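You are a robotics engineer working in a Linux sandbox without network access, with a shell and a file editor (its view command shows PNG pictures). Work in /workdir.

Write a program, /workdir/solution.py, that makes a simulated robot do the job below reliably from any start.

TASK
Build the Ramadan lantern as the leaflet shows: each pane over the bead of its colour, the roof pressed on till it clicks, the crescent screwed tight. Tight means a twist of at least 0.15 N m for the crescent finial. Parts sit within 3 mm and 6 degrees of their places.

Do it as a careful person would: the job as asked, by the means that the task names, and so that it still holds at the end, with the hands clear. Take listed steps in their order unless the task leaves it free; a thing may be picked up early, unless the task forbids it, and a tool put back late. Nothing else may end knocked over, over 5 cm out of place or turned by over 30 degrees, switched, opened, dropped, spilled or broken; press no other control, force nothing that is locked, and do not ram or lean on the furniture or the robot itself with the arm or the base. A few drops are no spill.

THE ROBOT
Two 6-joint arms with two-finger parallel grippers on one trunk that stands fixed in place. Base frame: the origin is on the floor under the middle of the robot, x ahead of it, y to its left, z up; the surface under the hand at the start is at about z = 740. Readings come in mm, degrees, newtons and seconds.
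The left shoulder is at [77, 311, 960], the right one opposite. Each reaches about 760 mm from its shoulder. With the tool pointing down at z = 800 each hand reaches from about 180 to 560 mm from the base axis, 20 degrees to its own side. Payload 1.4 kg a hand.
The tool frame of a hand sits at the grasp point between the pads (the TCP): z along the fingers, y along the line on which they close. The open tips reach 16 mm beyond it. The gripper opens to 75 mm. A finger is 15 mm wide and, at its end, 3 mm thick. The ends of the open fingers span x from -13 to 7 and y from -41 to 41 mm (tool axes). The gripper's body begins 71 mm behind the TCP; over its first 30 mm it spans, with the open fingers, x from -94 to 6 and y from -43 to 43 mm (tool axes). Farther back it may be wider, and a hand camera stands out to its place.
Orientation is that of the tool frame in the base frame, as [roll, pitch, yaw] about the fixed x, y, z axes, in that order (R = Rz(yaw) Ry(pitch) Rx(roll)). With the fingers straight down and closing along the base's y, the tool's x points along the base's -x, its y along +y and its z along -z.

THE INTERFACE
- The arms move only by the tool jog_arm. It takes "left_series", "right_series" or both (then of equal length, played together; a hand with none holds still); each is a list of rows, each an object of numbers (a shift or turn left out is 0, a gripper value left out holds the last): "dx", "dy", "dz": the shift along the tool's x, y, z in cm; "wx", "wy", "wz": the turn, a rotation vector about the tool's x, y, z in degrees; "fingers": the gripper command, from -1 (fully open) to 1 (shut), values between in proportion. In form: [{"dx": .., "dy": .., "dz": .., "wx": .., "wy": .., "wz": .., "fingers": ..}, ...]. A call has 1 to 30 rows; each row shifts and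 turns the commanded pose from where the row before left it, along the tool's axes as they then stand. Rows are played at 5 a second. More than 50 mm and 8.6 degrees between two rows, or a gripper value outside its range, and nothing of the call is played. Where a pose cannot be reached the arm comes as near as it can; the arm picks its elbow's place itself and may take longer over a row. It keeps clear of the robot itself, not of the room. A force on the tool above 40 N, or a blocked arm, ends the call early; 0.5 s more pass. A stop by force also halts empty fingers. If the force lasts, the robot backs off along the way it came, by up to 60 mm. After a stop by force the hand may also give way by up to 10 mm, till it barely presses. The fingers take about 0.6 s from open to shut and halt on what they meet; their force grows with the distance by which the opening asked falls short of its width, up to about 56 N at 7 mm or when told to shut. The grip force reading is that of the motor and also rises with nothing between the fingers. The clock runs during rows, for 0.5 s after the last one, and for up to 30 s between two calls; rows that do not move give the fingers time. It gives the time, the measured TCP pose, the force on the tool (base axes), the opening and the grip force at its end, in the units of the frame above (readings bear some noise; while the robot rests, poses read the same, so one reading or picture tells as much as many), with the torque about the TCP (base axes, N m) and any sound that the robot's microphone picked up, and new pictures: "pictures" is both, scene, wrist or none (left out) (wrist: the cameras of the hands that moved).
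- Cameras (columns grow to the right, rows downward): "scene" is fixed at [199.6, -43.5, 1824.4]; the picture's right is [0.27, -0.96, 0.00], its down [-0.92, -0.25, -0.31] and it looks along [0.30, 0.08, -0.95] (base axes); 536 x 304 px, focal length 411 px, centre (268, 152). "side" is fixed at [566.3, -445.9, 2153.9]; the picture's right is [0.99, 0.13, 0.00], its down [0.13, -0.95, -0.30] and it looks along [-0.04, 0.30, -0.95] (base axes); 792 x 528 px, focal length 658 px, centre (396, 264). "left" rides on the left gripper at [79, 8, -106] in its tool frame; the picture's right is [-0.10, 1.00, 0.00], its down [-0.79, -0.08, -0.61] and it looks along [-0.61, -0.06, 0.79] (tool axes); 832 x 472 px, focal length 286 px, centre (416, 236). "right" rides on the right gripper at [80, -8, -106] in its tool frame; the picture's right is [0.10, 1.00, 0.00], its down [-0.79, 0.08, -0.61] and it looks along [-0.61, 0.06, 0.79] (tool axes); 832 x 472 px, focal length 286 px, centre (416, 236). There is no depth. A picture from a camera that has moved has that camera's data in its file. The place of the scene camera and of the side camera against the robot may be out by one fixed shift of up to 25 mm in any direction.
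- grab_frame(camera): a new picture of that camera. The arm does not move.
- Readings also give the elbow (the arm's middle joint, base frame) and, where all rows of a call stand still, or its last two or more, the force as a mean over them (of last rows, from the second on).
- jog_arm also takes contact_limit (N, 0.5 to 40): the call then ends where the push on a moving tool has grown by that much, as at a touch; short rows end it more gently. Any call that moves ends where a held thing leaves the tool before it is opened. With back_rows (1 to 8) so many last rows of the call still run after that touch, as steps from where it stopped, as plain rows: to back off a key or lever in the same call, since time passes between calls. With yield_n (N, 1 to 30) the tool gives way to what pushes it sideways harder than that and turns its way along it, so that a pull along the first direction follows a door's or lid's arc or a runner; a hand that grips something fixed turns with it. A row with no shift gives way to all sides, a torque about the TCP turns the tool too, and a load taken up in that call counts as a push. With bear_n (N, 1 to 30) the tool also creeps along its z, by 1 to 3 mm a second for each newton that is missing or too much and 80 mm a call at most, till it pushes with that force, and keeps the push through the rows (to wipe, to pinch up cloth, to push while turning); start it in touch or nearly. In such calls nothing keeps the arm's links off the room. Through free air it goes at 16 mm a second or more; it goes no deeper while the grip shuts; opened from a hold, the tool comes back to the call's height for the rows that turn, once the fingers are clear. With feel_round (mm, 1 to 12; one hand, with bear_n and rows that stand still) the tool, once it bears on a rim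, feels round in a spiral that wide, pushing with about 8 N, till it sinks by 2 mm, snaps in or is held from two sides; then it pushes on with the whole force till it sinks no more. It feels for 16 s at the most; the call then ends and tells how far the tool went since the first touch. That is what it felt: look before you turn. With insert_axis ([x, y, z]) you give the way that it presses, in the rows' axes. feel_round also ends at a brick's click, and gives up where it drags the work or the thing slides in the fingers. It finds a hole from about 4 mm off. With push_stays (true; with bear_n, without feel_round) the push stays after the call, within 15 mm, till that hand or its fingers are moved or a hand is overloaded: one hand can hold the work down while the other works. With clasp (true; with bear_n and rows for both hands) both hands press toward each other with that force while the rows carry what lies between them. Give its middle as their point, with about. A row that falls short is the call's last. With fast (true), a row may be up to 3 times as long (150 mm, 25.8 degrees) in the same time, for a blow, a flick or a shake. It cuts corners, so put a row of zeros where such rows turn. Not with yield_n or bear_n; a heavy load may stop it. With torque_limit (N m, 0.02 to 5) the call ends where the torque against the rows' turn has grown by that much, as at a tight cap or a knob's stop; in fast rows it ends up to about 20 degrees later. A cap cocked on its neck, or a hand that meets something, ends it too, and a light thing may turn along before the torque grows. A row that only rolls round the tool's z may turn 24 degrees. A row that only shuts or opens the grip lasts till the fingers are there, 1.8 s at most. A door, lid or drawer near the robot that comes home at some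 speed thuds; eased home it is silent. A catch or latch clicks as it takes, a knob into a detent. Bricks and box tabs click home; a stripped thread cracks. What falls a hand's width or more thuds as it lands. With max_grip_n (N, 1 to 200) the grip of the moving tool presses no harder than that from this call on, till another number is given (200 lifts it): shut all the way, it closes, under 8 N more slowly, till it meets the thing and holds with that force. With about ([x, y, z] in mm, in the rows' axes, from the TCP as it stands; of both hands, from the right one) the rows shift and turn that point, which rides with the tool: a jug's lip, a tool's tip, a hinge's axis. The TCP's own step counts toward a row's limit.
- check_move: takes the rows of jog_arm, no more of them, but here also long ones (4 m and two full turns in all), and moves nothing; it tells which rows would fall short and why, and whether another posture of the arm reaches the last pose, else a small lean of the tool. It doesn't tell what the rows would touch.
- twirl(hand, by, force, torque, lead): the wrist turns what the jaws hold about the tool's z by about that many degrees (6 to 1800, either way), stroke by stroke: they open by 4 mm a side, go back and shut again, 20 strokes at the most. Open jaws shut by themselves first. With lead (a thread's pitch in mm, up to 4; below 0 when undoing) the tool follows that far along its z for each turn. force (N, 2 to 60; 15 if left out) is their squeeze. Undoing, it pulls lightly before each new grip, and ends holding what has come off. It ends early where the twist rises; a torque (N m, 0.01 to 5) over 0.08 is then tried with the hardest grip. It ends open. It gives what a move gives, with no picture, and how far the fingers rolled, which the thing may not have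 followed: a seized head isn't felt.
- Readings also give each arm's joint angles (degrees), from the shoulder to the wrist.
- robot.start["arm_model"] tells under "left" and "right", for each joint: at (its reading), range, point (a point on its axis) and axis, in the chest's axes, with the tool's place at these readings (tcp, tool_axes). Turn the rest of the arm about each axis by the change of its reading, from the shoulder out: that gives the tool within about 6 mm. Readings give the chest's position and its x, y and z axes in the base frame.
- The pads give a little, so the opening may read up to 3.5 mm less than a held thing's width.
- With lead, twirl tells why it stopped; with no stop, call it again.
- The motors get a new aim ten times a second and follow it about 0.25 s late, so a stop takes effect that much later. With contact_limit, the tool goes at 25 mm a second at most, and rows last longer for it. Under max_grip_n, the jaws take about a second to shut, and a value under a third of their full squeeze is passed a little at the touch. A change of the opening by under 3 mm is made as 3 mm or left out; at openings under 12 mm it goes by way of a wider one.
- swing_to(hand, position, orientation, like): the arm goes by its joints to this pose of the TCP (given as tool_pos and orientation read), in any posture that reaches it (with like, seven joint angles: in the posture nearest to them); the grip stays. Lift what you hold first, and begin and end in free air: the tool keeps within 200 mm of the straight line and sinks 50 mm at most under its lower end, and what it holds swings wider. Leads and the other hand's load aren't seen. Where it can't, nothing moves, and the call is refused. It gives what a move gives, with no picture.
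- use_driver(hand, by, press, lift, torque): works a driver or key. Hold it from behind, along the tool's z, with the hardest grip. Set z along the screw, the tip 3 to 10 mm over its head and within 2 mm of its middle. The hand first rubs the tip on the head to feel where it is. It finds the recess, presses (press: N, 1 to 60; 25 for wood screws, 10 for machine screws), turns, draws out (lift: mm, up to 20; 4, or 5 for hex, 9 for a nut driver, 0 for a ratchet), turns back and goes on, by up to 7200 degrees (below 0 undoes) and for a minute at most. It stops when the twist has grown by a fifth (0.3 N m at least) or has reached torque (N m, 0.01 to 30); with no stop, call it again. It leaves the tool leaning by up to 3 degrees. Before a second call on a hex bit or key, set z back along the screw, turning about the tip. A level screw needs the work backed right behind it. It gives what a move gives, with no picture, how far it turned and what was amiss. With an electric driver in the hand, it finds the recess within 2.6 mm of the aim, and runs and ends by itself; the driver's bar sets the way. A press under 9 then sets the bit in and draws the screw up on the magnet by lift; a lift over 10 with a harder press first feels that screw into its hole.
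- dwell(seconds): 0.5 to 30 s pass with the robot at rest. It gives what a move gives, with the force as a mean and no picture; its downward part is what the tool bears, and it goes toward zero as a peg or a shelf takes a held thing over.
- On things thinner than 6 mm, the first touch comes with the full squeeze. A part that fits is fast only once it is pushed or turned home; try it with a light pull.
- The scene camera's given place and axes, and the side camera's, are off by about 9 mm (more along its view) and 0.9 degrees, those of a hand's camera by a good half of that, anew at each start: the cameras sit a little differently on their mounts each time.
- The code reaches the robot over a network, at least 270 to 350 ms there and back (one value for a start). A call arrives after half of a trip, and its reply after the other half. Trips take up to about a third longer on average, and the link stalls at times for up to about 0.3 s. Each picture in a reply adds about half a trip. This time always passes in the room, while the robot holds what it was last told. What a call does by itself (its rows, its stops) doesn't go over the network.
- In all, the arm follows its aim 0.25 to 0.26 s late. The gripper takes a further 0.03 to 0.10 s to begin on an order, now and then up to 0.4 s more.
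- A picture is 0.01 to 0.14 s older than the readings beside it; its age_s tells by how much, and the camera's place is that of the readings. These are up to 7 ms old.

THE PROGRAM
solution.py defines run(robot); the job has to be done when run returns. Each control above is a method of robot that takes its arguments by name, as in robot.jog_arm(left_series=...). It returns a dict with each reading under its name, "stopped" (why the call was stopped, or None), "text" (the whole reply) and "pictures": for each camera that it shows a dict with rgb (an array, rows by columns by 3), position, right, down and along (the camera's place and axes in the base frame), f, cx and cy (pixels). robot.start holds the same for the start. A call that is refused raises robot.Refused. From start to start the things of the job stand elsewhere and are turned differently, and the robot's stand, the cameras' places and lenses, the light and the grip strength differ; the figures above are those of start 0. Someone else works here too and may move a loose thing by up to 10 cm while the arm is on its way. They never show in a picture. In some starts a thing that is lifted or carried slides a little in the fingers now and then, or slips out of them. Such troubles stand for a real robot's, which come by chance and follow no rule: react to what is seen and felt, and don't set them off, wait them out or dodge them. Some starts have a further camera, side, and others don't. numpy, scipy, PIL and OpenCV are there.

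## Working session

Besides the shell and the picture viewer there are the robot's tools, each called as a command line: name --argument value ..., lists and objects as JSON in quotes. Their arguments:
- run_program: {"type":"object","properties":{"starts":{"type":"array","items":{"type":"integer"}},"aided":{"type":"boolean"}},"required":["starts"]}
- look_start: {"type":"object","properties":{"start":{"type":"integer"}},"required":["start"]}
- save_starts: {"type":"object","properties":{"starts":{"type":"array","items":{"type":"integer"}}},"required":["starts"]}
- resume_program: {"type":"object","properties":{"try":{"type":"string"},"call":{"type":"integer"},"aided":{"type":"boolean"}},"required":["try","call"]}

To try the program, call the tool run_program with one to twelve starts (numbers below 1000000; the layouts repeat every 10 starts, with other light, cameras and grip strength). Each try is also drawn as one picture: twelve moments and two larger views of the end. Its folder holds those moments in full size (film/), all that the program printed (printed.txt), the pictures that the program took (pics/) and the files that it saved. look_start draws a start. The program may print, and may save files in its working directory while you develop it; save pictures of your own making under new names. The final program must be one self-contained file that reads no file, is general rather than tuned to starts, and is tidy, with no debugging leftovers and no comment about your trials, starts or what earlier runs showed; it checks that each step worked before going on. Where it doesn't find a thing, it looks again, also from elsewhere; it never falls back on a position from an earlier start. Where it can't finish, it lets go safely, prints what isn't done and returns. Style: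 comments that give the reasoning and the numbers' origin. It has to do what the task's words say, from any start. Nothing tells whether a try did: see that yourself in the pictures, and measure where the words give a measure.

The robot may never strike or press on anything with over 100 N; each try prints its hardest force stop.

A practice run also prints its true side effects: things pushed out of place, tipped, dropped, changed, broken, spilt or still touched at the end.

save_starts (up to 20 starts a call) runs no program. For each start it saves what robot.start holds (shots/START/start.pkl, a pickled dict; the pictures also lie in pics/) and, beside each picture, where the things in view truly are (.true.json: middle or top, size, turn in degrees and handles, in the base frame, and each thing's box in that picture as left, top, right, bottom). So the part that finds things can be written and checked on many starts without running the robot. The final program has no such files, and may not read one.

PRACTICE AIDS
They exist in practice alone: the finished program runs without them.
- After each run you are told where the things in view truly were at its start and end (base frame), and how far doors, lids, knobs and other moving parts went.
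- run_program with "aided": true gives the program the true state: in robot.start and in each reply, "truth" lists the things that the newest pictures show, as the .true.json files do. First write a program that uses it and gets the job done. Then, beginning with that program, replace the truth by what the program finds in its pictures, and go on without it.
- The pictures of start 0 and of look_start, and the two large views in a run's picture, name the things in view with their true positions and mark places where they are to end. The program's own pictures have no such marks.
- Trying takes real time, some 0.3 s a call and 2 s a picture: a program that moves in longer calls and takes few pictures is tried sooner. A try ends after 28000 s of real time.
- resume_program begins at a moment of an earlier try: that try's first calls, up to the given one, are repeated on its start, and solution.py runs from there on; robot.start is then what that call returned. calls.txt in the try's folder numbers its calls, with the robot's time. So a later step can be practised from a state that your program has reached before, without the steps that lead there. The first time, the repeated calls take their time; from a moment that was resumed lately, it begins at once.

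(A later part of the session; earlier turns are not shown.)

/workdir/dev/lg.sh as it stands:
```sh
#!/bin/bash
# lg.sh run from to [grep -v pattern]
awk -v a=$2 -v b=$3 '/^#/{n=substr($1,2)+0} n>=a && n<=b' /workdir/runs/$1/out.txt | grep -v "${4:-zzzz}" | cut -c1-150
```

run_program --starts '[160,167,162,3010,3011,3012,3015,2003,2006]'

```text
start 160: the program ran to its end; ended at 1039 s after 496 calls; force stops 0; side effects: none; picture: runs/038_start160/film.png
truly, at the start (base frame, mm): lantern frame middle [550.0, 26.0, 804.0], turned -114.0 degrees; tall wax candle middle [460.0, 317.0, 795.0], turned -82.0 degrees; red pane middle [524.0, 326.0, 803.0], turned -82.0 degrees; green pane middle [513.0, 402.0, 803.0], turned -82.0 degrees; blue pane middle [535.0, 251.0, 803.0], turned -82.0 degrees; red pane middle [585.0, 412.0, 803.0], turned -82.0 degrees; green pane middle [607.0, 262.0, 803.0], turned -82.0 degrees; blue pane middle [596.0, 337.0, 803.0], turned -82.0 degrees; copper dome middle [562.0, -397.0, 773.0], turned 117.0 degrees; lantern roof middle [512.0, -251.0, 808.0], turned -111.0 degrees; crescent finial middle [427.0, -448.0, 749.0], turned 22.0 degrees; roof board middle [493.0, -281.0, 746.0], turned -77.0 degrees; pane board middle [529.0, 327.0, 756.0], turned -82.0 degrees
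truly, at the end (base frame, mm): lantern frame middle [320.0, 27.0, 804.0], turned -138.0 degrees; tall wax candle middle [319.0, 27.0, 807.0], turned -129.0 degrees; red pane middle [285.0, 66.0, 815.0], turned -138.0 degrees; green pane middle [269.0, 16.0, 815.0], turned -77.0 degrees; blue pane middle [304.0, -22.0, 815.0], turned 162.0 degrees; red pane middle [355.0, -12.0, 815.0], turned -138.0 degrees; green pane middle [370.0, 38.0, 815.0], turned -78.0 degrees; blue pane middle [336.0, 77.0, 815.0], turned 162.0 degrees; copper dome middle [320.0, 27.0, 937.0], turned -171.0 degrees; lantern roof middle [320.0, 27.0, 916.0], turned -78.0 degrees; crescent finial middle [320.0, 27.0, 985.0], turned 147.0 degrees; roof board middle [493.0, -280.0, 746.0], turned -77.0 degrees; pane board middle [529.0, 327.0, 756.0], turned -82.0 degrees
#482 STOP stopped in row 11 (left hand): the torque grew by the amount asked; the commanded pose is now the measured one
The lantern is built.

start 167: the program ran to its end; ended at 1129 s after 531 calls; force stops 0; side effects: none; picture: runs/038_start167/film.png
truly, at the start (base frame, mm): lantern frame middle [420.0, -155.0, 804.0], turned 116.0 degrees; tall wax candle middle [412.0, 203.0, 795.0], turned -86.0 degrees; red pane middle [477.0, 208.0, 803.0], turned -86.0 degrees; green pane middle [472.0, 284.0, 803.0], turned -86.0 degrees; blue pane middle [483.0, 132.0, 803.0], turned -86.0 degrees; red pane middle [545.0, 289.0, 803.0], turned -86.0 degrees; green pane middle [555.0, 137.0, 803.0], turned -86.0 degrees; blue pane middle [550.0, 213.0, 803.0], turned -86.0 degrees; copper dome middle [504.0, -575.0, 773.0], turned 171.0 degrees; lantern roof middle [505.0, -422.0, 808.0],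 turned -101.0 degrees; crescent finial middle [410.0, -515.0, 761.0], turned -166.0 degrees; pane board middle [482.0, 208.0, 756.0], turned -86.0 degrees; roof board middle [496.0, -473.0, 746.0], turned -101.0 degrees
truly, at the end (base frame, mm): lantern frame middle [303.0, 3.0, 804.0], turned 100.0 degrees; tall wax candle middle [303.0, 3.0, 807.0], turned -107.0 degrees; red pane middle [252.0, -6.0, 815.0], turned -80.0 degrees; green pane middle [285.0, -46.0, 815.0], turned 160.0 degrees; blue pane middle [270.0, 43.0, 815.0], turned -140.0 degrees; red pane middle [355.0, 12.0, 815.0], turned -80.0 degrees; green pane middle [321.0, 52.0, 815.0], turned 159.0 degrees; blue pane middle [337.0, -37.0, 815.0], turned -141.0 degrees; copper dome middle [302.0, 2.0, 937.0], turned -97.0 degrees; lantern roof middle [303.0, 3.0, 916.0], turned -21.0 degrees; crescent finial middle [303.0, 3.0, 985.0], turned 177.0 degrees; roof board middle [496.0, -473.0, 746.0], turned -101.0 degrees; pane board middle [482.0, 208.0, 756.0], turned -86.0 degrees
#448 STOP stopped in row 5 (right hand): the torque grew by the amount asked; the commanded pose is now the measured one
#461 STOP stopped in row 5 (right hand): the torque grew by the amount asked; the commanded pose is now the measured one
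#474 STOP stopped in row 3 (right hand): the torque grew by the amount asked; the commanded pose is now the measured one
#487 STOP stopped in row 4 (right hand): the torque grew by the amount asked; the commanded pose is now the measured one
#520 STOP stopped in row 23 (right hand): the torque grew by the amount asked; the commanded pose is now the measured one
The lantern is built.

start 162: the program ran to its end; ended at 1063 s after 477 calls; force stops 0; side effects: none; picture: runs/038_start162/film.png
truly, at the start (base frame, mm): lantern frame middle [526.0, -15.0, 804.0], turned 114.0 degrees; tall wax candle middle [459.0, 323.0, 795.0], turned -84.0 degrees; red pane middle [524.0, 330.0, 803.0], turned -84.0 degrees; green pane middle [516.0, 406.0, 803.0], turned -84.0 degrees; blue pane middle [531.0, 255.0, 803.0], turned -84.0 degrees; red pane middle [588.0, 413.0, 803.0], turned -84.0 degrees; green pane middle [604.0, 262.0, 803.0], turned -84.0 degrees; blue pane middle [596.0, 338.0, 803.0], turned -84.0 degrees; copper dome middle [436.0, -422.0, 768.0], turned -24.0 degrees; lantern roof middle [486.0, -247.0, 808.0], turned 139.0 degrees; crescent finial middle [510.0, -383.0, 761.0], turned -16.0 degrees; roof board middle [535.0, -300.0, 746.0], turned -90.0 degrees; pane board middle [529.0, 331.0, 756.0], turned -84.0 degrees
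truly, at the end (base frame, mm): lantern frame middle [319.0, 0.0, 804.0], turned 99.0 degrees; tall wax candle middle [319.0, 0.0, 807.0], turned -151.0 degrees; red pane middle [268.0, -8.0, 815.0], turned -81.0 degrees; green pane middle [300.0, -49.0, 815.0], turned 159.0 degrees; blue pane middle [286.0, 40.0, 815.0], turned -140.0 degrees; red pane middle [370.0, 9.0, 815.0], turned -81.0 degrees; green pane middle [338.0, 48.0, 815.0], turned 158.0 degrees; blue pane middle [352.0, -41.0, 815.0], turned -141.0 degrees; copper dome middle [319.0, 0.0, 938.0], turned 72.0 degrees; lantern roof middle [319.0, 0.0, 917.0], turned 158.0 degrees; crescent finial middle [319.0, 0.0, 986.0], turned 142.0 degrees; pane board middle [529.0, 331.0, 756.0], turned -84.0 degrees; roof board middle [535.0, -300.0, 746.0], turned -90.0 degrees
#465 STOP stopped in row 28 (right hand): the torque grew by the amount asked; the commanded pose is now the measured one
The lantern is built.

start 3010: the program ran to its end; ended at 1495 s after 676 calls; force stops 0; side effects: none; picture: runs/038_start3010/film.png
truly, at the start (base frame, mm): lantern frame middle [550.0, 26.0, 804.0], turned -114.0 degrees; tall wax candle middle [460.0, 317.0, 795.0], turned -82.0 degrees; red pane middle [524.0, 326.0, 803.0], turned -82.0 degrees; green pane middle [513.0, 402.0, 803.0], turned -82.0 degrees; blue pane middle [535.0, 251.0, 803.0], turned -82.0 degrees; red pane middle [585.0, 412.0, 803.0], turned -82.0 degrees; green pane middle [607.0, 262.0, 803.0], turned -82.0 degrees; blue pane middle [596.0, 337.0, 803.0], turned -82.0 degrees; copper dome middle [562.0, -397.0, 773.0], turned 117.0 degrees; lantern roof middle [512.0, -251.0, 808.0], turned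 -111.0 degrees; crescent finial middle [427.0, -448.0, 749.0], turned 22.0 degrees; roof board middle [493.0, -281.0, 746.0], turned -77.0 degrees; pane board middle [529.0, 327.0, 756.0], turned -82.0 degrees
truly, at the end (base frame, mm): lantern frame middle [319.0, 26.0, 804.0], turned -138.0 degrees; tall wax candle middle [319.0, 26.0, 807.0], turned -129.0 degrees; red pane middle [354.0, -12.0, 815.0], turned 42.0 degrees; green pane middle [268.0, 16.0, 815.0], turned 102.0 degrees; blue pane middle [303.0, -23.0, 815.0], turned 162.0 degrees; red pane middle [285.0, 65.0, 815.0], turned -138.0 degrees; green pane middle [371.0, 37.0, 815.0], turned -78.0 degrees; blue pane middle [335.0, 76.0, 815.0], turned 162.0 degrees; copper dome middle [319.0, 26.0, 937.0], turned 174.0 degrees; lantern roof middle [319.0, 26.0, 916.0], turned -77.0 degrees; crescent finial middle [319.0, 26.0, 991.0], turned 169.0 degrees; roof board middle [492.0, -280.0, 746.0], turned -77.0 degrees; pane board middle [529.0, 327.0, 756.0], turned -82.0 degrees
red pane: it is no longer where it was; trying again
green pane: dropped on purpose; trying again
blue pane: dropped on purpose; trying again
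blue pane: it lies out of reach; trying again
blue pane: the fingers missed it; trying again
The lantern is built.

start 3011: the program ran to its end; ended at 1176 s after 545 calls; force stops 0; side effects: none; picture: runs/038_start3011/film.png
truly, at the start (base frame, mm): lantern frame middle [557.0, 27.0, 804.0], turned 81.0 degrees; tall wax candle middle [405.0, 374.0, 795.0], turned -91.0 degrees; red pane middle [470.0, 373.0, 803.0], turned -91.0 degrees; green pane middle [471.0, 449.0, 803.0], turned -91.0 degrees; blue pane middle [469.0, 297.0, 803.0], turned -91.0 degrees; red pane middle [544.0, 448.0, 803.0], turned -91.0 degrees; green pane middle [542.0, 296.0, 803.0], turned -91.0 degrees; blue pane middle [543.0, 372.0, 803.0], turned -91.0 degrees; copper dome middle [504.0, -382.0, 768.0], turned 42.0 degrees; lantern roof middle [492.0, -185.0, 808.0], turned -87.0 degrees; crescent finial middle [432.0, -379.0, 756.0], turned 8.0 degrees; roof board middle [495.0, -237.0, 746.0], turned -87.0 degrees; pane board middle [475.0, 373.0, 756.0], turned -91.0 degrees
truly, at the end (base frame, mm): lantern frame middle [286.0, 11.0, 804.0], turned 98.0 degrees; tall wax candle middle [286.0, 11.0, 807.0], turned -170.0 degrees; red pane middle [235.0, 3.0, 815.0], turned -82.0 degrees; green pane middle [267.0, -38.0, 815.0], turned 159.0 degrees; blue pane middle [253.0, 51.0, 815.0], turned 38.0 degrees; red pane middle [338.0, 18.0, 815.0], turned -82.0 degrees; green pane middle [305.0, 59.0, 815.0], turned 158.0 degrees; blue pane middle [318.0, -31.0, 815.0], turned -142.0 degrees; copper dome middle [286.0, 10.0, 937.0], turned 131.0 degrees; lantern roof middle [286.0, 11.0, 916.0], turned -21.0 degrees; crescent finial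 middle [286.0, 11.0, 991.0], turned -178.0 degrees; pane board middle [475.0, 373.0, 756.0], turned -91.0 degrees; roof board middle [497.0, -236.0, 746.0], turned -86.0 degrees
blue pane: it is no longer where it was; trying again
blue pane: it is no longer where it was; trying again
blue pane: it is no longer where it was; trying again
blue pane: it is no longer where it was; trying again
blue pane: it is no longer where it was; trying again
The lantern is built.

start 3012: the program ran to its end; ended at 1480 s after 629 calls; force stops 0; side effects: none; picture: runs/038_start3012/film.png
truly, at the start (base frame, mm): lantern frame middle [526.0, -15.0, 804.0], turned 114.0 degrees; tall wax candle middle [459.0, 324.0, 795.0], turned -84.0 degrees; red pane middle [524.0, 330.0, 803.0], turned -84.0 degrees; green pane middle [516.0, 406.0, 803.0], turned -84.0 degrees; blue pane middle [531.0, 255.0, 803.0], turned -84.0 degrees; red pane middle [588.0, 413.0, 803.0], turned -84.0 degrees; green pane middle [604.0, 262.0, 803.0], turned -84.0 degrees; blue pane middle [596.0, 338.0, 803.0], turned -84.0 degrees; copper dome middle [436.0, -422.0, 768.0], turned -24.0 degrees; lantern roof middle [486.0, -247.0, 808.0], turned 139.0 degrees; crescent finial middle [510.0, -383.0, 761.0], turned -16.0 degrees; pane board middle [529.0, 331.0, 756.0], turned -84.0 degrees; roof board middle [535.0, -300.0, 746.0], turned -90.0 degrees
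truly, at the end (base frame, mm): lantern frame middle [321.0, 6.0, 804.0], turned 98.0 degrees; tall wax candle middle [321.0, 7.0, 807.0], turned -151.0 degrees; red pane middle [373.0, 13.0, 815.0], turned -82.0 degrees; green pane middle [301.0, -42.0, 815.0], turned 158.0 degrees; blue pane middle [289.0, 47.0, 815.0], turned -142.0 degrees; red pane middle [269.0, -1.0, 815.0], turned -82.0 degrees; green pane middle [340.0, 54.0, 815.0], turned 158.0 degrees; blue pane middle [352.0, -35.0, 815.0], turned -142.0 degrees; copper dome middle [321.0, 6.0, 937.0], turned 77.0 degrees; lantern roof middle [321.0, 6.0, 916.0], turned 158.0 degrees; crescent finial middle [321.0, 6.0, 991.0], turned 160.0 degrees; pane board middle [532.0, 332.0, 756.0], turned -85.0 degrees; roof board middle [535.0, -300.0, 746.0], turned -90.0 degrees
red pane: it is no longer where it was; trying again
red pane: it is no longer where it was; trying again
red pane: it is no longer where it was; trying again
green pane: dropped on purpose; trying again
blue pane: dropped on purpose; trying again
The lantern is built.

start 3015: the program ran to its end; ended at 3855 s after 1495 calls; force stops 0; side effects: none; picture: runs/038_start3015/film.png
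truly, at the start (base frame, mm): lantern frame middle [521.0, -134.0, 804.0], turned -140.0 degrees; tall wax candle middle [452.0, 175.0, 795.0], turned -91.0 degrees; red pane middle [517.0, 174.0, 803.0], turned -91.0 degrees; green pane middle [518.0, 250.0, 803.0], turned -91.0 degrees; blue pane middle [516.0, 98.0, 803.0], turned -91.0 degrees; red pane middle [591.0, 249.0, 803.0], turned -91.0 degrees; green pane middle [589.0, 97.0, 803.0], turned -91.0 degrees; blue pane middle [590.0, 173.0, 803.0], turned -91.0 degrees; copper dome middle [596.0, -596.0, 768.0], turned 47.0 degrees; lantern roof middle [465.0, -392.0, 808.0], turned 127.0 degrees; crescent finial middle [426.0, -553.0, 749.0], turned -10.0 degrees; roof board middle [535.0, -450.0, 746.0], turned -90.0 degrees; pane board middle [522.0, 174.0, 756.0], turned -91.0 degrees
truly, at the end (base frame, mm): lantern frame middle [449.0, -319.0, 823.0], turned 178.0 degrees; tall wax candle middle [321.0, 262.0, 783.0], turned -49.0 degrees; red pane middle [398.0, 14.0, 742.0], turned 5.0 degrees; green pane middle [365.0, 317.0, 742.0], turned 179.0 degrees; blue pane middle [448.0, -8.0, 766.0], turned -27.0 degrees; red pane middle [451.0, -266.0, 818.0], turned 178.0 degrees; green pane middle [273.0, 217.0, 742.0], turned 150.0 degrees; blue pane middle [367.0, 142.0, 742.0], turned 90.0 degrees; copper dome middle [598.0, -598.0, 768.0], turned 46.0 degrees; lantern roof middle [484.0, -444.0, 808.0], turned 126.0 degrees; crescent finial middle [426.0, -553.0, 749.0], turned -10.0 degrees; roof board middle [536.0, -452.0, 746.0], turned -90.0 degrees; pane board middle [524.0, 175.0, 756.0], turned -91.0 degrees
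roof: the lantern frame was not found; trying again
roof: the lantern frame was not found; trying again
roof: the lantern frame was not found; trying again
roof: it does not show in the fingers; trying again
roof: it does not show in the fingers; trying again
Stopped, as it could not be put in its place. Not done: roof, dome, finial, screwing.

start 2003: the program ran to its end; ended at 1002 s after 478 calls; force stops 0; side effects: none; picture: runs/038_start2003/film.png
truly, at the start (base frame, mm): lantern frame middle [564.0, -31.0, 804.0], turned -11.0 degrees; tall wax candle middle [406.0, 275.0, 795.0], turned -80.0 degrees; red pane middle [470.0, 286.0, 803.0], turned -80.0 degrees; green pane middle [457.0, 361.0, 803.0], turned -80.0 degrees; blue pane middle [483.0, 212.0, 803.0], turned -80.0 degrees; red pane middle [529.0, 374.0, 803.0], turned -80.0 degrees; green pane middle [555.0, 224.0, 803.0], turned -80.0 degrees; blue pane middle [542.0, 299.0, 803.0], turned -80.0 degrees; copper dome middle [515.0, -321.0, 773.0], turned -173.0 degrees; lantern roof middle [401.0, -477.0, 803.0], turned -64.0 degrees; crescent finial middle [378.0, -323.0, 753.0], turned 56.0 degrees; pane board middle [475.0, 287.0, 756.0], turned -80.0 degrees; roof board middle [485.0, -346.0, 746.0], turned -84.0 degrees
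truly, at the end (base frame, mm): lantern frame middle [315.0, 32.0, 804.0], turned -17.0 degrees; tall wax candle middle [315.0, 32.0, 807.0], turned -81.0 degrees; red pane middle [364.0, 229.0, 766.0], turned -176.0 degrees; green pane middle [280.0, 70.0, 815.0], turned -137.0 degrees; blue pane middle [264.0, 21.0, 815.0], turned -77.0 degrees; red pane middle [300.0, -18.0, 815.0], turned 163.0 degrees; green pane middle [350.0, -7.0, 815.0], turned -137.0 degrees; blue pane middle [366.0, 42.0, 815.0], turned -77.0 degrees; copper dome middle [315.0, 31.0, 937.0], turned -115.0 degrees; lantern roof middle [315.0, 32.0, 916.0], turned 43.0 degrees; crescent finial middle [315.0, 32.0, 991.0], turned -167.0 degrees; pane board middle [475.0, 287.0, 756.0], turned -80.0 degrees; roof board middle [486.0, -346.0, 746.0], turned -84.0 degrees
red pane: dropped on purpose; trying again
finial: dropped on purpose; trying again
The lantern is built.

start 2006: the program ran to its end; ended at 1445 s after 608 calls; force stops 1, the hardest at 40 N; side effects: none; picture: runs/038_start2006/film.png
truly, at the start (base frame, mm): lantern frame middle [557.0, 13.0, 804.0], turned -72.0 degrees; tall wax candle middle [408.0, 305.0, 795.0], turned -94.0 degrees; red pane middle [473.0, 300.0, 803.0], turned -94.0 degrees; green pane middle [479.0, 376.0, 803.0], turned -94.0 degrees; blue pane middle [467.0, 224.0, 803.0], turned -94.0 degrees; red pane middle [552.0, 370.0, 803.0], turned -94.0 degrees; green pane middle [540.0, 218.0, 803.0], turned -94.0 degrees; blue pane middle [546.0, 294.0, 803.0], turned -94.0 degrees; copper dome middle [530.0, -418.0, 773.0], turned -118.0 degrees; lantern roof middle [393.0, -300.0, 807.0], turned -121.0 degrees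; crescent finial middle [415.0, -485.0, 753.0], turned -129.0 degrees; pane board middle [478.0, 299.0, 756.0], turned -94.0 degrees; roof board middle [489.0, -359.0, 746.0], turned -97.0 degrees
truly, at the end (base frame, mm): lantern frame middle [305.0, 23.0, 804.0], turned -79.0 degrees; tall wax candle middle [306.0, 23.0, 807.0], turned -122.0 degrees; red pane middle [356.0, 33.0, 815.0], turned -79.0 degrees; green pane middle [289.0, -26.0, 815.0], turned 161.0 degrees; blue pane middle [271.0, 62.0, 815.0], turned -139.0 degrees; red pane middle [255.0, 12.0, 815.0], turned -78.0 degrees; green pane middle [322.0, 72.0, 815.0], turned 161.0 degrees; blue pane middle [378.0, 28.0, 789.0], turned -73.0 degrees; copper dome middle [530.0, -418.0, 773.0], turned -118.0 degrees; lantern roof middle [207.0, -40.0, 770.0], turned -101.0 degrees; crescent finial middle [415.0, -485.0, 753.0], turned -129.0 degrees; pane board middle [478.0, 300.0, 756.0], turned -94.0 degrees; roof board middle [489.0, -359.0, 746.0], turned -97.0 degrees
roof: stopped in row 20 (right hand): the force on the tool passed its limit at 40 N (the readings are from after the stop); the commanded pose is now the measuroof: the lantern is not where it was; trying again
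roof: it would not go in; trying again
roof: it slipped out of the fingers; trying again
#606 LOST roof it lies out of reach
Stopped, as it lies out of reach. Not done: roof, dome, finial, screwing.
```

```bash
cd /workdir/dev; for s in 3010 3011 3012 3015 2003 2006; do echo "== $s"; grep -E "DROP|LOST|trying again|handover|drag|STOP|aside " ../runs/038_start$s/out.txt | cut -c1-130; done
```

```text
== 3010
#86 DROP red pane 1 [514.8 328.7 988.9 | yaw -170.0 tilt 166.9]
red pane: dropped on purpose; trying again
#150 handover 42.56 [370.0 75.5 935.8 | yaw 0.0 tilt 30.0]
red pane: it is no longer where it was; trying again
#161 handover 46.38 [370.0 -4.5 935.8 | yaw 0.0 tilt 30.0]
red pane: it is no longer where it was; trying again
#172 handover 38.25 [370.0 75.5 935.8 | yaw 0.0 tilt 30.0]
red pane: it is no longer where it was; trying again
#183 handover 37.11 [370.0 9.1 947.2 | yaw 0.0 tilt 50.0]
red pane: it is no longer where it was; trying again
#194 handover 49.52 [370.0 89.1 947.2 | yaw 0.0 tilt 50.0]
red pane: it is no longer where it was; trying again
#205 handover 38.5 [370.0 89.1 947.2 | yaw 0.0 tilt 50.0]
red pane: it is no longer where it was; trying again
#217 handover 46.35 [370.0 -4.5 935.8 | yaw 0.0 tilt 30.0]
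red pane: it is no longer where it was; trying again
#228 handover 38.35 [370.0 9.1 947.2 | yaw 0.0 tilt 50.0]
red pane: it is no longer where it was; trying again
#240 handover 38.72 [370.0 9.1 947.2 | yaw 0.0 tilt 50.0]
#289 DROP green pane 2 [436.5 295.8 978.8 | yaw -172.1 tilt 167.8]
green pane: dropped on purpose; trying again
#311 handover -16.71 [370.0 -4.5 935.8 | yaw 0.0 tilt 30.0]
#403 DROP blue pane 1 [522.9 251.2 984.9 | yaw -171.4 tilt 157.9]
blue pane: dropped on purpose; trying again
blue pane: it lies out of reach; trying again
blue pane: the fingers missed it; trying again
#474 handover -10.2 [370.0 -4.5 935.8 | yaw 0.0 tilt 30.0]
#557 aside 139.68 [-83.08  34.6   20.  ]
#559 aside 130.68 [ 60.67 -66.47  20.  ]
#646 aside 82.93 [ -9.57 -38.84   3.  ]
#647 aside 82.93 [ 11.13 -38.42   3.  ]
== 3011
#82 DROP red pane 1 [475.3 379.3 984.2 | yaw -179.3 tilt 169.1]
red pane: dropped on purpose; trying again
#156 DROP green pane 2 [350.4 157.7 982.9 | yaw 179.7 tilt 157.6]
green pane: dropped on purpose; trying again
#180 handover -16.31 [370.0 -4.5 935.8 | yaw 0.0 tilt 30.0]
#265 DROP blue pane 2 [391.5 213.3 982.7 | yaw 179.4 tilt 171.6]
blue pane: dropped on purpose; trying again
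#287 handover 40.5 [370.0 75.5 935.8 | yaw 0.0 tilt 30.0]
blue pane: it is no longer where it was; trying again
#297 handover 41.29 [370.0 -4.5 935.8 | yaw 0.0 tilt 30.0]
blue pane: it is no longer where it was; trying again
#307 handover 33.35 [370.0 -4.5 935.8 | yaw 0.0 tilt 30.0]
blue pane: it is no longer where it was; trying again
#317 handover 26.43 [370.0 75.5 935.8 | yaw 0.0 tilt 30.0]
blue pane: it is no longer where it was; trying again
#328 handover 11.48 [370.0 75.5 935.8 | yaw 0.0 tilt 30.0]
blue pane: it is no longer where it was; trying again
#339 handover 33.86 [370.0 -4.5 935.8 | yaw 0.0 tilt 30.0]
#423 aside 112.97 [-84.14  31.95   3.  ]
#424 aside 129.97 [ 84.14 -31.95   3.  ]
#498 aside 77.93 [-12.04 -38.15   3.  ]
#499 aside 84.93 [ 35.48 -18.48   3.  ]
== 3012
#78 DROP red pane 1 [512.1 329.7 981.4 | yaw -173.6 tilt 168.1]
red pane: dropped on purpose; trying again
red pane: it lies out of reach; trying again
#140 handover -6.85 [370.0 -4.5 935.8 | yaw 0.0 tilt 30.0]
red pane: it is no longer where it was; trying again
#151 handover -9.84 [370.0 75.5 935.8 | yaw 0.0 tilt 30.0]
red pane: it is no longer where it was; trying again
#161 handover -11.08 [370.0 89.1 947.2 | yaw 0.0 tilt 50.0]
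red pane: it is no longer where it was; trying again
#173 handover -14.27 [370.0 9.1 947.2 | yaw 0.0 tilt 50.0]
red pane: it is no longer where it was; trying again
#186 handover -14.19 [370.0 9.1 947.2 | yaw 0.0 tilt 50.0]
red pane: it is no longer where it was; trying again
#200 handover -14.13 [370.0 9.1 947.2 | yaw 0.0 tilt 50.0]
red pane: it is no longer where it was; trying again
#213 handover -14.11 [370.0 9.1 947.2 | yaw 0.0 tilt 50.0]
red pane: it is no longer where it was; trying again
#227 handover -14.0 [370.0 9.1 947.2 | yaw 0.0 tilt 50.0]
red pane: it is no longer where it was; trying again
#240 handover -13.88 [370.0 9.1 947.2 | yaw 0.0 tilt 50.0]
red pane: it is no longer where it was; trying again
#253 handover -13.91 [370.0 9.1 947.2 | yaw 0.0 tilt 50.0]
#310 DROP green pane 1 [501.9 402.6 986.2 | yaw -174.1 tilt 157.9]
green pane: dropped on purpose; trying again
#347 handover -7.11 [370.0 -4.5 935.8 | yaw 0.0 tilt 30.0]
#437 DROP blue pane 0 [525.3 251.6 879.6 | yaw -174.3 tilt 173.7]
blue pane: dropped on purpose; trying again
#530 aside 138.97 [-80.76  39.71   3.  ]
#531 aside 108.97 [ 56.41 -70.13   3.  ]
== 3015
candle: it stuck on its way down; trying again
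candle: it stuck on its way down; trying again
candle: it stuck on its way down; trying again
candle: the lantern is not where it was; trying again
candle: it stuck on its way down; trying again
candle: it stuck on its way down; trying again
candle: the lantern is not where it was; trying again
candle: it stuck on its way down; trying again
candle: it stuck on its way down; trying again
candle: it stuck on its way down; trying again
candle: it stuck on its way down; trying again
candle: it stuck on its way down; trying again
#357 LOST candle it could not be put in its place
#358 aside 70.45 [320.0 270.0 740.0 | yaw 45.9 tilt 0.0]
#392 DROP red pane 2 [393.8 116.4 979.2 | yaw -180.0 tilt 162.6]
red pane: dropped on purpose; trying again
red pane: it is no longer where it was; trying again
red pane: it is no longer where it was; trying again
red pane: it is no longer where it was; trying again
red pane: it is no longer where it was; trying again
red pane: it is no longer where it was; trying again
red pane: the lantern frame was not found; trying again
red pane: the lantern frame was not found; trying again
red pane: the lantern frame was not found; trying again
red pane: the lantern frame was not found; trying again
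#594 STOP stopped in row 11 (right hand): the held thing left the tool; the commanded pose is now the measured one
red pane: stopped in row 11 (right hand): the held thing left the tool; the commanded pose is now the measured one; trying again
red pane: the lantern frame was not found; trying again
red pane: the lantern frame was not found; trying again
#625 LOST red pane it could not be put in its place
green pane: the lantern frame was not found; trying again
#661 DROP green pane 2 [436.3 182.2 983.7 | yaw 178.5 tilt 156.0]
green pane: dropped on purpose; trying again
green pane: the lantern frame was not found; trying again
green pane: the lantern frame was not found; trying again
green pane: the lantern frame was not found; trying again
green pane: the lantern frame was not found; trying again
green pane: the lantern frame was not found; trying again
green pane: the lantern frame was not found; trying again
green pane: the lantern frame was not found; trying again
green pane: the lantern frame was not found; trying again
green pane: the lantern frame was not found; trying again
green pane: the lantern frame was not found; trying again
#808 LOST green pane it could not be put in its place
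#809 aside 47.57 [298.0 261.2 741.3 | yaw -30.8 tilt 45.0]
#846 STOP stopped in row 6 (left hand): the held thing left the tool; the commanded pose is now the measured one
green pane: stopped in row 6 (left hand): the held thing left the tool; the commanded pose is now the measured one; trying again
green pane: the lantern frame was not found; trying again
green pane: the lantern frame was not found; trying again
green pane: the lantern frame was not found; trying again
green pane: the lantern frame was not found; trying again
green pane: the lantern frame was not found; trying again
green pane: the lantern frame was not found; trying again
green pane: the lantern frame was not found; trying again
green pane: the lantern frame was not found; trying again
green pane: the lantern frame was not found; trying again
green pane: the lantern frame was not found; trying again
green pane: the lantern frame was not found; trying again
#994 LOST green pane it could not be put in its place
blue pane: the lantern frame was not found; trying again
blue pane: the lantern frame was not found; trying again
blue pane: the lantern frame was not found; trying again
blue pane: the lantern frame was not found; trying again
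blue pane: the lantern frame was not found; trying again
blue pane: the lantern frame was not found; trying again
blue pane: the lantern frame was not found; trying again
blue pane: the lantern frame was not found; trying again
blue pane: the lantern frame was not found; trying again
blue pane: the lantern frame was not found; trying again
blue pane: the lantern frame was not found; trying again
blue pane: the lantern frame was not found; trying again
#1154 LOST blue pane it could not be put in its place
#1155 aside 48.46 [360.0 273.9 741.2 | yaw 179.6 tilt 45.0]
#1185 DROP blue pane 2 [480.5 98.5 981.6 | yaw -179.9 tilt 153.2]
blue pane: dropped on purpose; trying again
blue pane: the lantern frame was not found; trying again
blue pane: the lantern frame was not found; trying again
blue pane: the lantern frame was not found; trying again
blue pane: the lantern frame was not found; trying again
blue pane: the lantern frame was not found; trying again
#1265 STOP stopped in row 4 (left hand): the held thing left the tool; the commanded pose is now the measured one
blue pane: stopped in row 4 (left hand): the held thing left the tool; the commanded pose is now the measured one; trying again
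blue pane: the lantern frame was not found; trying again
blue pane: the lantern frame was not found; trying again
blue pane: the lantern frame was not found; trying again
blue pane: the lantern frame was not found; trying again
blue pane: the lantern frame was not found; trying again
#1343 LOST blue pane it could not be put in its place
#1357 aside 101.93 [-12.01 -38.16   3.  ]
#1358 aside 86.96 [-8.52 64.44  3.  ]
roof: the lantern frame was not found; trying again
#1371 aside 123.17 [-11.58 -38.29  20.  ]
#1372 aside 89.96 [-9.24 64.34  3.  ]
roof: the lantern frame was not found; trying again
roof: the lantern frame was not found; trying again
roof: the lantern frame was not found; trying again
roof: the lantern frame was not found; trying again
roof: the lantern frame was not found; trying again
roof: the lantern frame was not found; trying again
roof: the lantern frame was not found; trying again
roof: the lantern frame was not found; trying again
roof: it does not show in the fingers; trying again
roof: it does not show in the fingers; trying again
#1476 aside 50.92 [396.1 150.0 741.4 | yaw -91.0 tilt 45.0]
#1493 LOST roof it could not be put in its place
== 2003
#121 DROP red pane 2 [370.9 127.2 983.4 | yaw -169.5 tilt 168.1]
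red pane: dropped on purpose; trying again
#198 LOST red pane it was not found
#354 aside 118.68 [-76.04  48.15  20.  ]
#355 aside 136.97 [ 76.04 -48.15   3.  ]
#439 DROP finial 2 [333.8 -146.4 1011.0 | yaw 147.8 tilt 165.7]
finial: dropped on purpose; trying again
== 2006
#100 LOST candle it stays too high
#114 DROP red pane 1 [462.5 304.5 979.5 | yaw 177.1 tilt 168.2]
red pane: dropped on purpose; trying again
#168 aside 111.68 [-89.9    4.21  20.  ]
#169 aside 104.68 [-79.96 -41.31  20.  ]
#318 LOST blue pane it was not found
roof: it is not in its place; trying again
roof: the fingers missed it; trying again
roof: the fingers missed it; trying again
roof: it is no longer where it was; trying again
roof: the fingers missed it; trying again
roof: it is no longer where it was; trying again
#431 STOP stopped in row 20 (right hand): the force on the tool passed its limit at 40 N (the readings are from after the stop); t
roof: stopped in row 20 (right hand): the force on the tool passed its limit at 40 N (the readings are from after the stop); the c
#448 aside -21.83 [-5.99 39.55 20.  ]
#449 aside 26.17 [  5.99 -39.55  20.  ]
roof: the lantern is not where it was; trying again
#457 aside -26.83 [10.43 38.62 20.  ]
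#458 aside 9.64 [ 22.88 -32.81   3.  ]
roof: it would not go in; trying again
#558 aside 70.93 [-4.66 39.73  3.  ]
#560 aside 56.93 [ 21.02 -34.03   3.  ]
roof: it slipped out of the fingers; trying again
#606 LOST roof it lies out of reach
```

```bash
cd /workdir/dev; ./lg.sh 038_start3015 0 100 | cut -c1-200
```

```text
#3 lantern 0.78 644 [531.2 -111.1 749.1 | yaw -20.1 tilt 3.7]
#4 lantern 0.79 570 [533.8 -119.6 749.5 | yaw -20.6 tilt 3.6]
#4 errors [ 0.    0.01  0.41  2.85 -1.19 -0.5   0.    0.06 -0.19] [511.5 -138.1 739.9 | yaw -20.5 tilt 0.0]
#5 lantern 0.75 483 [510.3 -135.2 739.7 | yaw -20.0 tilt 0.7]
#5 errors [-0.   -0.95  1.66  2.62 -1.42 -0.53 -0.01  0.01 -0.78] [506.4 -140.3 740.2 | yaw -20.1 tilt 0.4]
#6 lantern 0.77 654 [506.6 -139.9 741.1 | yaw -20.1 tilt 0.3]
#6 errors [ 0.   -0.47  1.07  2.69 -1.37 -0.7   0.13 -0.03 -0.52] [509.2 -138.8 740.2 | yaw -20.0 tilt 0.1]
#6 merit 9.42 right
#7 follow 0.81 507 [506.8 -137.4 741.1 | yaw -19.8 tilt 0.1]
#15 lantern 0.81 582 [308.4 11.5 741.4 | yaw -22.6 tilt 0.5]
#15 errors [ 0.   -0.17  0.84  2.88 -1.46 -0.57 -0.69 -0.17 -0.42] [308.4 10.6 740.2 | yaw -22.8 tilt 0.2]
#16 lantern 0.83 565 [307.4 11.0 741.8 | yaw -22.4 tilt 0.4]
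#16 errors [-0.   -0.2   1.08  2.81 -1.43 -0.74 -0.88 -0.65 -0.49] [307.0 10.2 741.3 | yaw -22.3 tilt 0.3]
#17 lantern 0.85 562 [306.8 10.3 741.5 | yaw -22.6 tilt 0.6]
#17 errors [-0.   -0.03  0.97  2.83 -1.54 -0.6  -1.05 -0.82 -0.57] [307.3 9.9 741.1 | yaw -22.8 tilt 0.5]
#18 lantern 0.8 550 [308.7 10.4 739.4 | yaw -22.9 tilt 0.3]
#18 errors [ 0.   -0.17  1.11  2.81 -1.51 -0.69 -0.71 -0.79 -0.38] [308.5 10.3 739.7 | yaw -22.8 tilt 0.2]
#20 lantern 0.62 617 [308.5 -1.0 739.9 | yaw -21.3 tilt 3.4]
#20 errors [ 0.    0.02  0.03 -0.02  3.14  1.15 -0.    0.    0.  ] [327.0 15.1 740.0 | yaw -21.1 tilt 0.0]
#21 lantern 0.68 569 [327.7 13.3 741.4 | yaw -20.9 tilt 1.1]
#21 errors [ 0.    0.51 -0.19 -0.08  3.25  1.73  0.81 -0.37 -0.94] [327.7 15.7 740.3 | yaw -21.4 tilt 0.4]
#22 lantern 0.62 558 [325.8 20.8 735.5 | yaw -21.5 tilt 0.2]
#22 errors [-0.   -0.65  0.54  0.43  2.79  2.73  0.01  0.06  0.05] [322.2 20.2 739.1 | yaw -22.6 tilt 0.4]
#23 lantern 0.7 567 [321.7 19.7 740.0 | yaw -22.8 tilt 0.6]
#23 errors [-0.   -0.72  0.57  0.72  2.84  2.56  0.42  0.18  0.32] [320.8 20.9 739.8 | yaw -22.7 tilt 0.4]
#23 beads [[0.0, 0.0, 2.8], [3.0, 0.0, 0.0], [0.0, 4.8, 0.0]]
#23 STATE 0
#23 ===== candle
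#24 spot candle 0.69 88 [444.2 190.6 759.9 | yaw 0.0 tilt 2.3]
#25 spot candle 0.77 88 [447.5 186.5 761.5 | yaw 0.0 tilt 1.7]
#25 plan 69.74 160.0 [ 0.  0. 76.] [-11.83  -1.76   2.73   0.53  -8.67   3.34]
#26 spot candle 0.86 88 [446.8 187.0 758.3 | yaw 0.0 tilt 1.0]
#26 plan 69.65 160.0 [ 0.  0. 76.] [-1.44  0.67  0.58  0.24  0.96  0.5 ]
#27 spot candle 0.82 88 [446.3 188.6 756.2 | yaw 0.0 tilt 1.2]
#27 plan 69.37 160.0 [ 0.  0. 76.] [ 0.07 -1.09 -0.04 -1.01  2.37 -2.91]
#33 short -1.7 False
#34 grip 19.4 [-4.08 -0.62 -0.6 ]
#35 turn 19.63 0
#36 held 0.71 82 False [-0.34  0.27  0.43  0.35  0.24 -0.04]
#36 follow 0.64 423 [320.4 20.1 741.7 | yaw -22.5 tilt 0.5]
#36 lantern 0.65 422 [320.3 20.2 741.8 | yaw -22.4 tilt 0.7]
#36 enter 21.96 [-2.73 -1.52 43.96 -4.07 -6.02 -0.46]
#37 held 0.71 84 True [-0.5   0.28  1.07  0.21  2.66  0.08]
#37 follow 0.63 379 [320.6 19.9 742.3 | yaw -22.5 tilt 0.3]
#37 lantern 0.64 378 [320.6 20.0 742.5 | yaw -22.5 tilt 0.4]
#37 enter 6.2 [-4.78  1.34 28.2   1.03  2.78  0.42]
#38 held 0.8 80 True [-0.53  0.13  0.43  0.03 -0.92  0.03]
#38 follow 0.61 389 [322.0 20.5 742.7 | yaw -22.4 tilt 0.3]
#38 lantern 0.61 389 [321.9 20.6 742.7 | yaw -22.4 tilt 0.4]
#38 enter 0.92 [-1.84  0.03 22.92 -0.3  -2.16  0.1 ]
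#39 held 0.74 82 True [-0.27  0.16  0.89 -0.06  2.63  0.13]
#39 follow 0.63 386 [321.7 20.9 742.4 | yaw -22.3 tilt 0.4]
#39 lantern 0.63 383 [321.7 21.0 742.5 | yaw -22.3 tilt 0.4]
#39 enter 6.51 [-4.72  1.65 28.51  1.3   3.36  0.01]
#41 held 0.77 80 True [-0.36  0.16  0.35 -0.01 -0.5   0.06]
#41 follow 0.63 398 [322.1 20.7 742.6 | yaw -22.2 tilt 0.4]
#41 lantern 0.64 398 [322.1 20.7 742.6 | yaw -22.2 tilt 0.5]
#41 enter 2.02 [-2.22  1.04 24.02 -0.86 -1.68  0.01]
#53 sunk 4.6 [ 0.64 -0.42 -4.39]
#54 held 0.76 82 True [ 0.11  0.33 -0.05 -0.34 -0.18  0.23]
#54 follow 0.64 379 [322.5 21.2 741.9 | yaw -22.3 tilt 0.3]
#54 lantern 0.64 380 [322.5 21.2 741.9 | yaw -22.3 tilt 0.3]
#54 enter -3.35 [-0.01 -0.21 18.65 -0.74 -0.01  0.18]
#55 held 0.75 83 True [-0.44  0.19  0.96 -0.58  2.53  0.36]
#55 follow 0.64 376 [321.1 20.1 742.6 | yaw -22.6 tilt 0.3]
#55 lantern 0.64 376 [321.1 20.1 742.7 | yaw -22.6 tilt 0.3]
#55 enter 1.36 [-2.13  1.03 23.36  0.54  2.89  0.77]
#56 held 0.76 82 True [ 0.15  0.05  0.41 -0.86  2.57  0.42]
#56 follow 0.64 407 [321.2 20.0 742.8 | yaw -22.4 tilt 0.4]
#56 lantern 0.64 406 [321.2 20.0 742.9 | yaw -22.3 tilt 0.5]
#56 enter 4.11 [-2.58  0.94 26.11  0.07  0.06 -0.09]
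#68 sunk 5.19 [-0.17 -0.21 -3.82]
#69 held 0.75 82 True [ 0.16  0.06  0.37 -1.    2.91  0.48]
#69 follow 0.63 367 [321.1 20.1 742.1 | yaw -22.6 tilt 0.3]
#69 lantern 0.63 367 [321.1 20.2 742.1 | yaw -22.6 tilt 0.3]
#69 enter -2.99 [-0.25 -0.1  19.01  0.79  2.37 -0.1 ]
#70 held 0.74 84 True [ 0.54 -0.13  0.38 -1.34  5.46  0.58]
#70 follow 0.64 401 [322.4 21.0 742.7 | yaw -22.3 tilt 0.3]
#70 lantern 0.64 399 [322.3 21.0 742.8 | yaw -22.3 tilt 0.3]
#70 enter 7.09 [-0.86  0.36 29.09  1.17  2.25 -0.08]
#72 held 0.73 84 True [ 0.47  0.06  0.49 -1.06  5.46  0.52]
#72 follow 0.63 407 [322.4 20.8 742.5 | yaw -22.0 tilt 0.6]
#72 lantern 0.64 403 [322.4 20.9 742.5 | yaw -22.0 tilt 0.6]
#72 enter 6.74 [-1.27  0.64 28.74 -0.44  0.3  -0.22]
#81 sunk 4.87 [ 0.55 -0.26 -4.13]
#82 held 0.73 82 False [ 0.5   0.04 -0.24 -0.13  2.08  0.1 ]
#82 follow 0.64 389 [322.4 20.9 741.7 | yaw -22.3 tilt 0.4]
#82 lantern 0.65 389 [322.4 20.9 741.8 | yaw -22.3 tilt 0.4]
#82 enter -4.34 [-2.58  0.48 17.66  1.23  7.69 -0.02]
#83 held 0.65 83 True [ 0.58 -0.08 -0.42 -0.22  1.52  0.15]
#83 follow 0.62 379 [322.8 20.7 742.4 | yaw -22.1 tilt 0.2]
#83 lantern 0.62 379 [322.8 20.7 742.5 | yaw -22.1 tilt 0.2]
#83 enter 5.32 [ 0.62  0.95 27.32 -0.1  -0.34 -0.09]
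#91 sunk 0.97 [-1.21  0.12 -8.04]
#92 held 0.68 81 True [ 0.39 -0.05 -0.49 -0.1  -0.78  0.04]
#92 follow 0.62 371 [322.7 20.8 741.9 | yaw -22.2 tilt 0.3]
#92 lantern 0.62 371 [322.7 20.8 741.9 | yaw -22.2 tilt 0.3]
#92 enter -7.47 [ 0.19 -0.28 14.53 -0.74 -0.03  0.06]
#96 down 13.38 [ 1.28 -0.16 13.39 -0.6   0.11  0.6 ]
candle: it stuck on its way down; trying again
#99 turn 16.74 0
#100 held 0.81 83 True [ 0.28 -0.23 -0.06 -0.28  0.69  0.19]
#100 follow 0.67 392 [321.7 21.6 741.9 | yaw -22.5 tilt 0.3]
#100 enter 14.88 [-2.09 -2.77 36.88  0.39  1.19  0.36]
```

```bash
cd /workdir/dev; ./lg.sh 038_start2006 0 101 | cut -c1-200
```

```text
#3 lantern 0.86 485 [548.5 36.7 742.6 | yaw -11.1 tilt 3.7]
#5 lantern 0.84 579 [549.1 30.4 740.3 | yaw -10.9 tilt 3.8]
#5 errors [ 0.   -0.11  0.09  0.54 -3.45 -1.27 -0.02  0.01 -0.04] [559.8 5.1 740.0 | yaw -11.1 tilt 0.0]
#6 lantern 0.28 433 [565.0 5.8 740.7 | yaw -8.7 tilt 2.8]
#7 lantern 0.83 456 [471.7 4.4 740.0 | yaw -13.0 tilt 0.3]
#8 lantern 0.85 595 [472.4 7.6 741.1 | yaw -13.2 tilt 0.9]
#8 errors [ 0.   -0.11  0.06  0.71 -4.27  0.48 -0.04  0.01 -0.14] [472.2 2.8 740.0 | yaw -15.0 tilt 0.1]
#8 merit 10.15 right
#9 follow 0.89 427 [469.9 4.1 740.6 | yaw -14.8 tilt 0.3]
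#18 lantern 0.85 527 [311.1 16.3 741.0 | yaw -20.1 tilt 0.3]
#18 errors [-0.   -0.1   0.14  0.72 -4.26  0.19 -0.31  0.05 -0.18] [310.6 15.3 740.0 | yaw -19.8 tilt 0.2]
#19 lantern 0.88 519 [308.7 14.8 741.3 | yaw -19.4 tilt 0.4]
#19 errors [-0.   -0.27  0.57  0.62 -4.36  0.4  -0.34 -0.36  0.08] [309.3 14.5 741.0 | yaw -19.6 tilt 0.3]
#20 lantern 0.9 561 [307.9 14.0 740.2 | yaw -19.8 tilt 0.6]
#20 errors [ 0.   -0.1   0.4   0.72 -4.43  0.37 -0.51 -0.42  0.29] [308.9 14.4 740.1 | yaw -19.7 tilt 0.5]
#21 lantern 0.89 557 [309.7 14.0 739.1 | yaw -20.0 tilt 0.5]
#21 errors [-0.   -0.34  0.66  0.56 -4.4   0.25 -0.16 -0.4   0.18] [309.9 14.2 739.7 | yaw -19.9 tilt 0.2]
#23 lantern 0.7 620 [306.7 0.5 746.8 | yaw -17.2 tilt 2.9]
#23 errors [-0.    0.15 -0.05  2.44  1.05  0.42 -0.02 -0.01 -0.17] [298.9 21.4 739.9 | yaw -17.3 tilt 0.1]
#24 lantern 0.72 444 [299.2 21.9 741.7 | yaw -17.2 tilt 0.3]
#24 errors [-0.    0.77 -0.35  2.19  1.03  0.81  0.13 -0.1  -0.15] [300.4 20.1 740.7 | yaw -17.6 tilt 0.2]
#25 lantern 0.74 564 [299.2 20.6 737.5 | yaw -18.0 tilt 0.7]
#25 errors [-0.    0.26 -0.23  2.83  1.29  0.13 -0.33  0.26  0.65] [298.1 23.7 739.0 | yaw -17.3 tilt 0.5]
#26 lantern 0.7 598 [299.6 23.5 739.6 | yaw -17.6 tilt 0.8]
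#26 errors [-0.    0.12 -0.12  2.88  1.04  0.52  0.1   0.37  0.34] [296.9 24.4 739.8 | yaw -18.0 tilt 0.5]
#26 beads [[0.0, 3.0, 0.0], [0.0, 0.0, 3.5], [3.5, 0.0, 0.0]]
#26 STATE 0
#26 ===== candle
#27 spot candle 0.74 88 [394.6 310.8 761.1 | yaw 0.0 tilt 0.4]
#28 spot candle 0.8 88 [394.0 308.1 758.9 | yaw 0.0 tilt 0.4]
#28 plan 68.65 160.0 [ 0.  0. 76.] [-7.16 -2.83  1.66 -0.18 -6.93  1.46]
#29 spot candle 0.82 88 [393.5 308.4 758.9 | yaw -0.0 tilt 0.7]
#29 plan 68.54 160.0 [ 0.  0. 76.] [ 0.68  0.48 -0.24  0.53 -0.66  0.73]
#30 spot candle 0.89 88 [393.6 309.5 756.6 | yaw -0.0 tilt 0.4]
#30 plan 68.32 160.0 [ 0.  0. 76.] [-0.71  0.93  0.27  1.1   0.03  3.05]
#38 short -0.57 False
#39 grip 19.2 [-0.12 -0.29 -0.56]
#40 turn 17.79 0
#41 held 0.68 84 False [-0.47 -0.03  0.64 -0.01  0.06  0.03]
#41 follow 0.68 394 [295.9 23.0 741.3 | yaw -17.5 tilt 0.3]
#41 enter 15.1 [-3.47  0.46 37.1   0.21  1.87 -0.51]
#42 held 0.72 83 True [-0.01 -0.17  0.36 -0.2   2.15  0.17]
#42 follow 0.68 378 [296.0 22.5 741.9 | yaw -17.5 tilt 0.1]
#42 enter 4.62 [-4.58  0.99 26.62  0.15  2.42 -0.01]
#43 held 0.68 84 True [ 0.3  -0.15  0.1  -0.22  3.13  0.17]
#43 follow 0.68 365 [296.2 22.4 741.9 | yaw -17.5 tilt 0.1]
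#43 enter 3.83 [-3.43  0.79 25.83  0.32  1.38  0.11]
#53 sunk 10.73 [ 1.47 -0.61  1.73]
#54 held 0.65 83 True [-0.44 -0.28  0.77 -0.12  1.27  0.12]
#54 follow 0.68 366 [296.2 22.9 741.1 | yaw -17.5 tilt 0.0]
#54 enter 2.12 [ 5.09 -1.5  24.12  0.05 -0.45  0.2 ]
#55 held 0.74 82 False [-0.36 -0.03  0.44 -0.02  0.26  0.02]
#55 follow 0.68 382 [296.8 23.6 741.7 | yaw -17.3 tilt 0.2]
#55 enter 4.26 [ 5.53 -1.15 26.26 -0.28 -2.7  -0.28]
#56 held 0.72 83 False [-0.05 -0.    0.06 -0.03 -0.02  0.02]
#56 follow 0.69 382 [297.0 23.9 741.3 | yaw -17.3 tilt 0.2]
#56 enter 9.17 [-7.22  0.57 31.17  0.44  3.17 -0.06]
#57 held 0.64 84 True [ 0.38  0.04 -0.29 -0.08  1.16  0.07]
#57 follow 0.67 367 [296.9 22.9 742.0 | yaw -17.5 tilt 0.1]
#57 enter 6.95 [-2.25  0.46 28.95  0.02  1.31  0.1 ]
#63 sunk 10.46 [ 1.92 -0.33  1.46]
#64 held 0.63 83 True [-0.44 -0.15  0.55  0.07  0.1  -0.06]
#64 follow 0.68 360 [296.5 23.4 741.0 | yaw -17.4 tilt 0.1]
#64 enter 1.9 [ 4.85 -1.23 23.9  -0.11  0.59  0.21]
#65 held 0.69 83 True [-0.17  0.05  0.18  0.1  -0.79 -0.09]
#65 follow 0.67 366 [296.6 23.0 741.8 | yaw -17.4 tilt 0.1]
#65 enter 5.16 [ 2.25  0.22 27.16 -0.3  -0.81  0.05]
#73 sunk 10.29 [ 1.47 -0.39  1.28]
#74 held 0.69 83 True [-0.24  0.15  0.19  0.18 -1.04 -0.17]
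#74 follow 0.69 367 [295.7 22.7 740.9 | yaw -17.5 tilt 0.1]
#74 enter 2.23 [ 3.89  0.14 24.23  0.38 -0.41 -0.29]
#75 held 0.66 84 True [ 0.13 -0.07  0.   -0.12  1.4   0.1 ]
#75 follow 0.69 370 [296.0 22.6 741.9 | yaw -17.4 tilt 0.2]
#75 enter 6.9 [-5.53  1.28 28.9   0.77  2.4  -0.14]
#76 held 0.67 82 False [ 0.13  0.03 -0.1   0.02 -0.09 -0.02]
#76 follow 0.69 374 [297.1 23.2 741.9 | yaw -17.4 tilt 0.1]
#76 enter 5.65 [ 7.05 -1.23 27.65 -0.83 -4.42  0.34]
#77 held 0.75 82 True [-0.01 -0.12  0.05  0.    0.02  0.03]
#77 follow 0.69 403 [297.0 23.7 741.3 | yaw -17.3 tilt 0.2]
#77 enter 9.27 [ 0.17 -1.14 31.27  0.06 -0.28 -0.26]
#89 sunk -0.38 [ 0.72 -0.26 -9.38]
#90 held 0.69 82 True [ 0.49 -0.08 -0.5   0.02  0.    0.01]
#90 follow 0.69 384 [296.8 23.6 741.1 | yaw -17.2 tilt 0.0]
#90 enter -8.73 [-1.4   0.36 13.27  0.53  2.34 -0.24]
#94 down 0.77 [-0.   -0.65  0.77  0.17  0.44  0.25]
#97 lantern 0.71 586 [296.9 24.1 741.0 | yaw -17.2 tilt 0.4]
#97 inspect 0.69 76 (1.0, array([-0.52,  0.32,  4.  , -0.37, -0.66,  0.01]))
#98 lantern 0.69 527 [298.3 25.0 740.4 | yaw -17.4 tilt 0.4]
#98 inspect 0.67 76 (1.0, array([-0.58,  0.06,  4.76, -0.47, -0.79, -0.  ]))
#99 lantern 0.71 488 [296.5 24.2 739.0 | yaw -17.5 tilt 0.5]
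#99 inspect 0.6 78 (0.87, array([-0.1 ,  0.29,  4.76,  0.01, -0.68,  0.01]))
#100 lantern 0.66 486 [298.4 24.9 740.4 | yaw -17.8 tilt 0.1]
#100 inspect 0.76 77 (0.8, array([-0.57, -0.16,  4.6 ,  0.36, -0.75,  0.  ]))
#100 LOST candle it stays too high
#101 STATE 1
#101 ===== red pane
```

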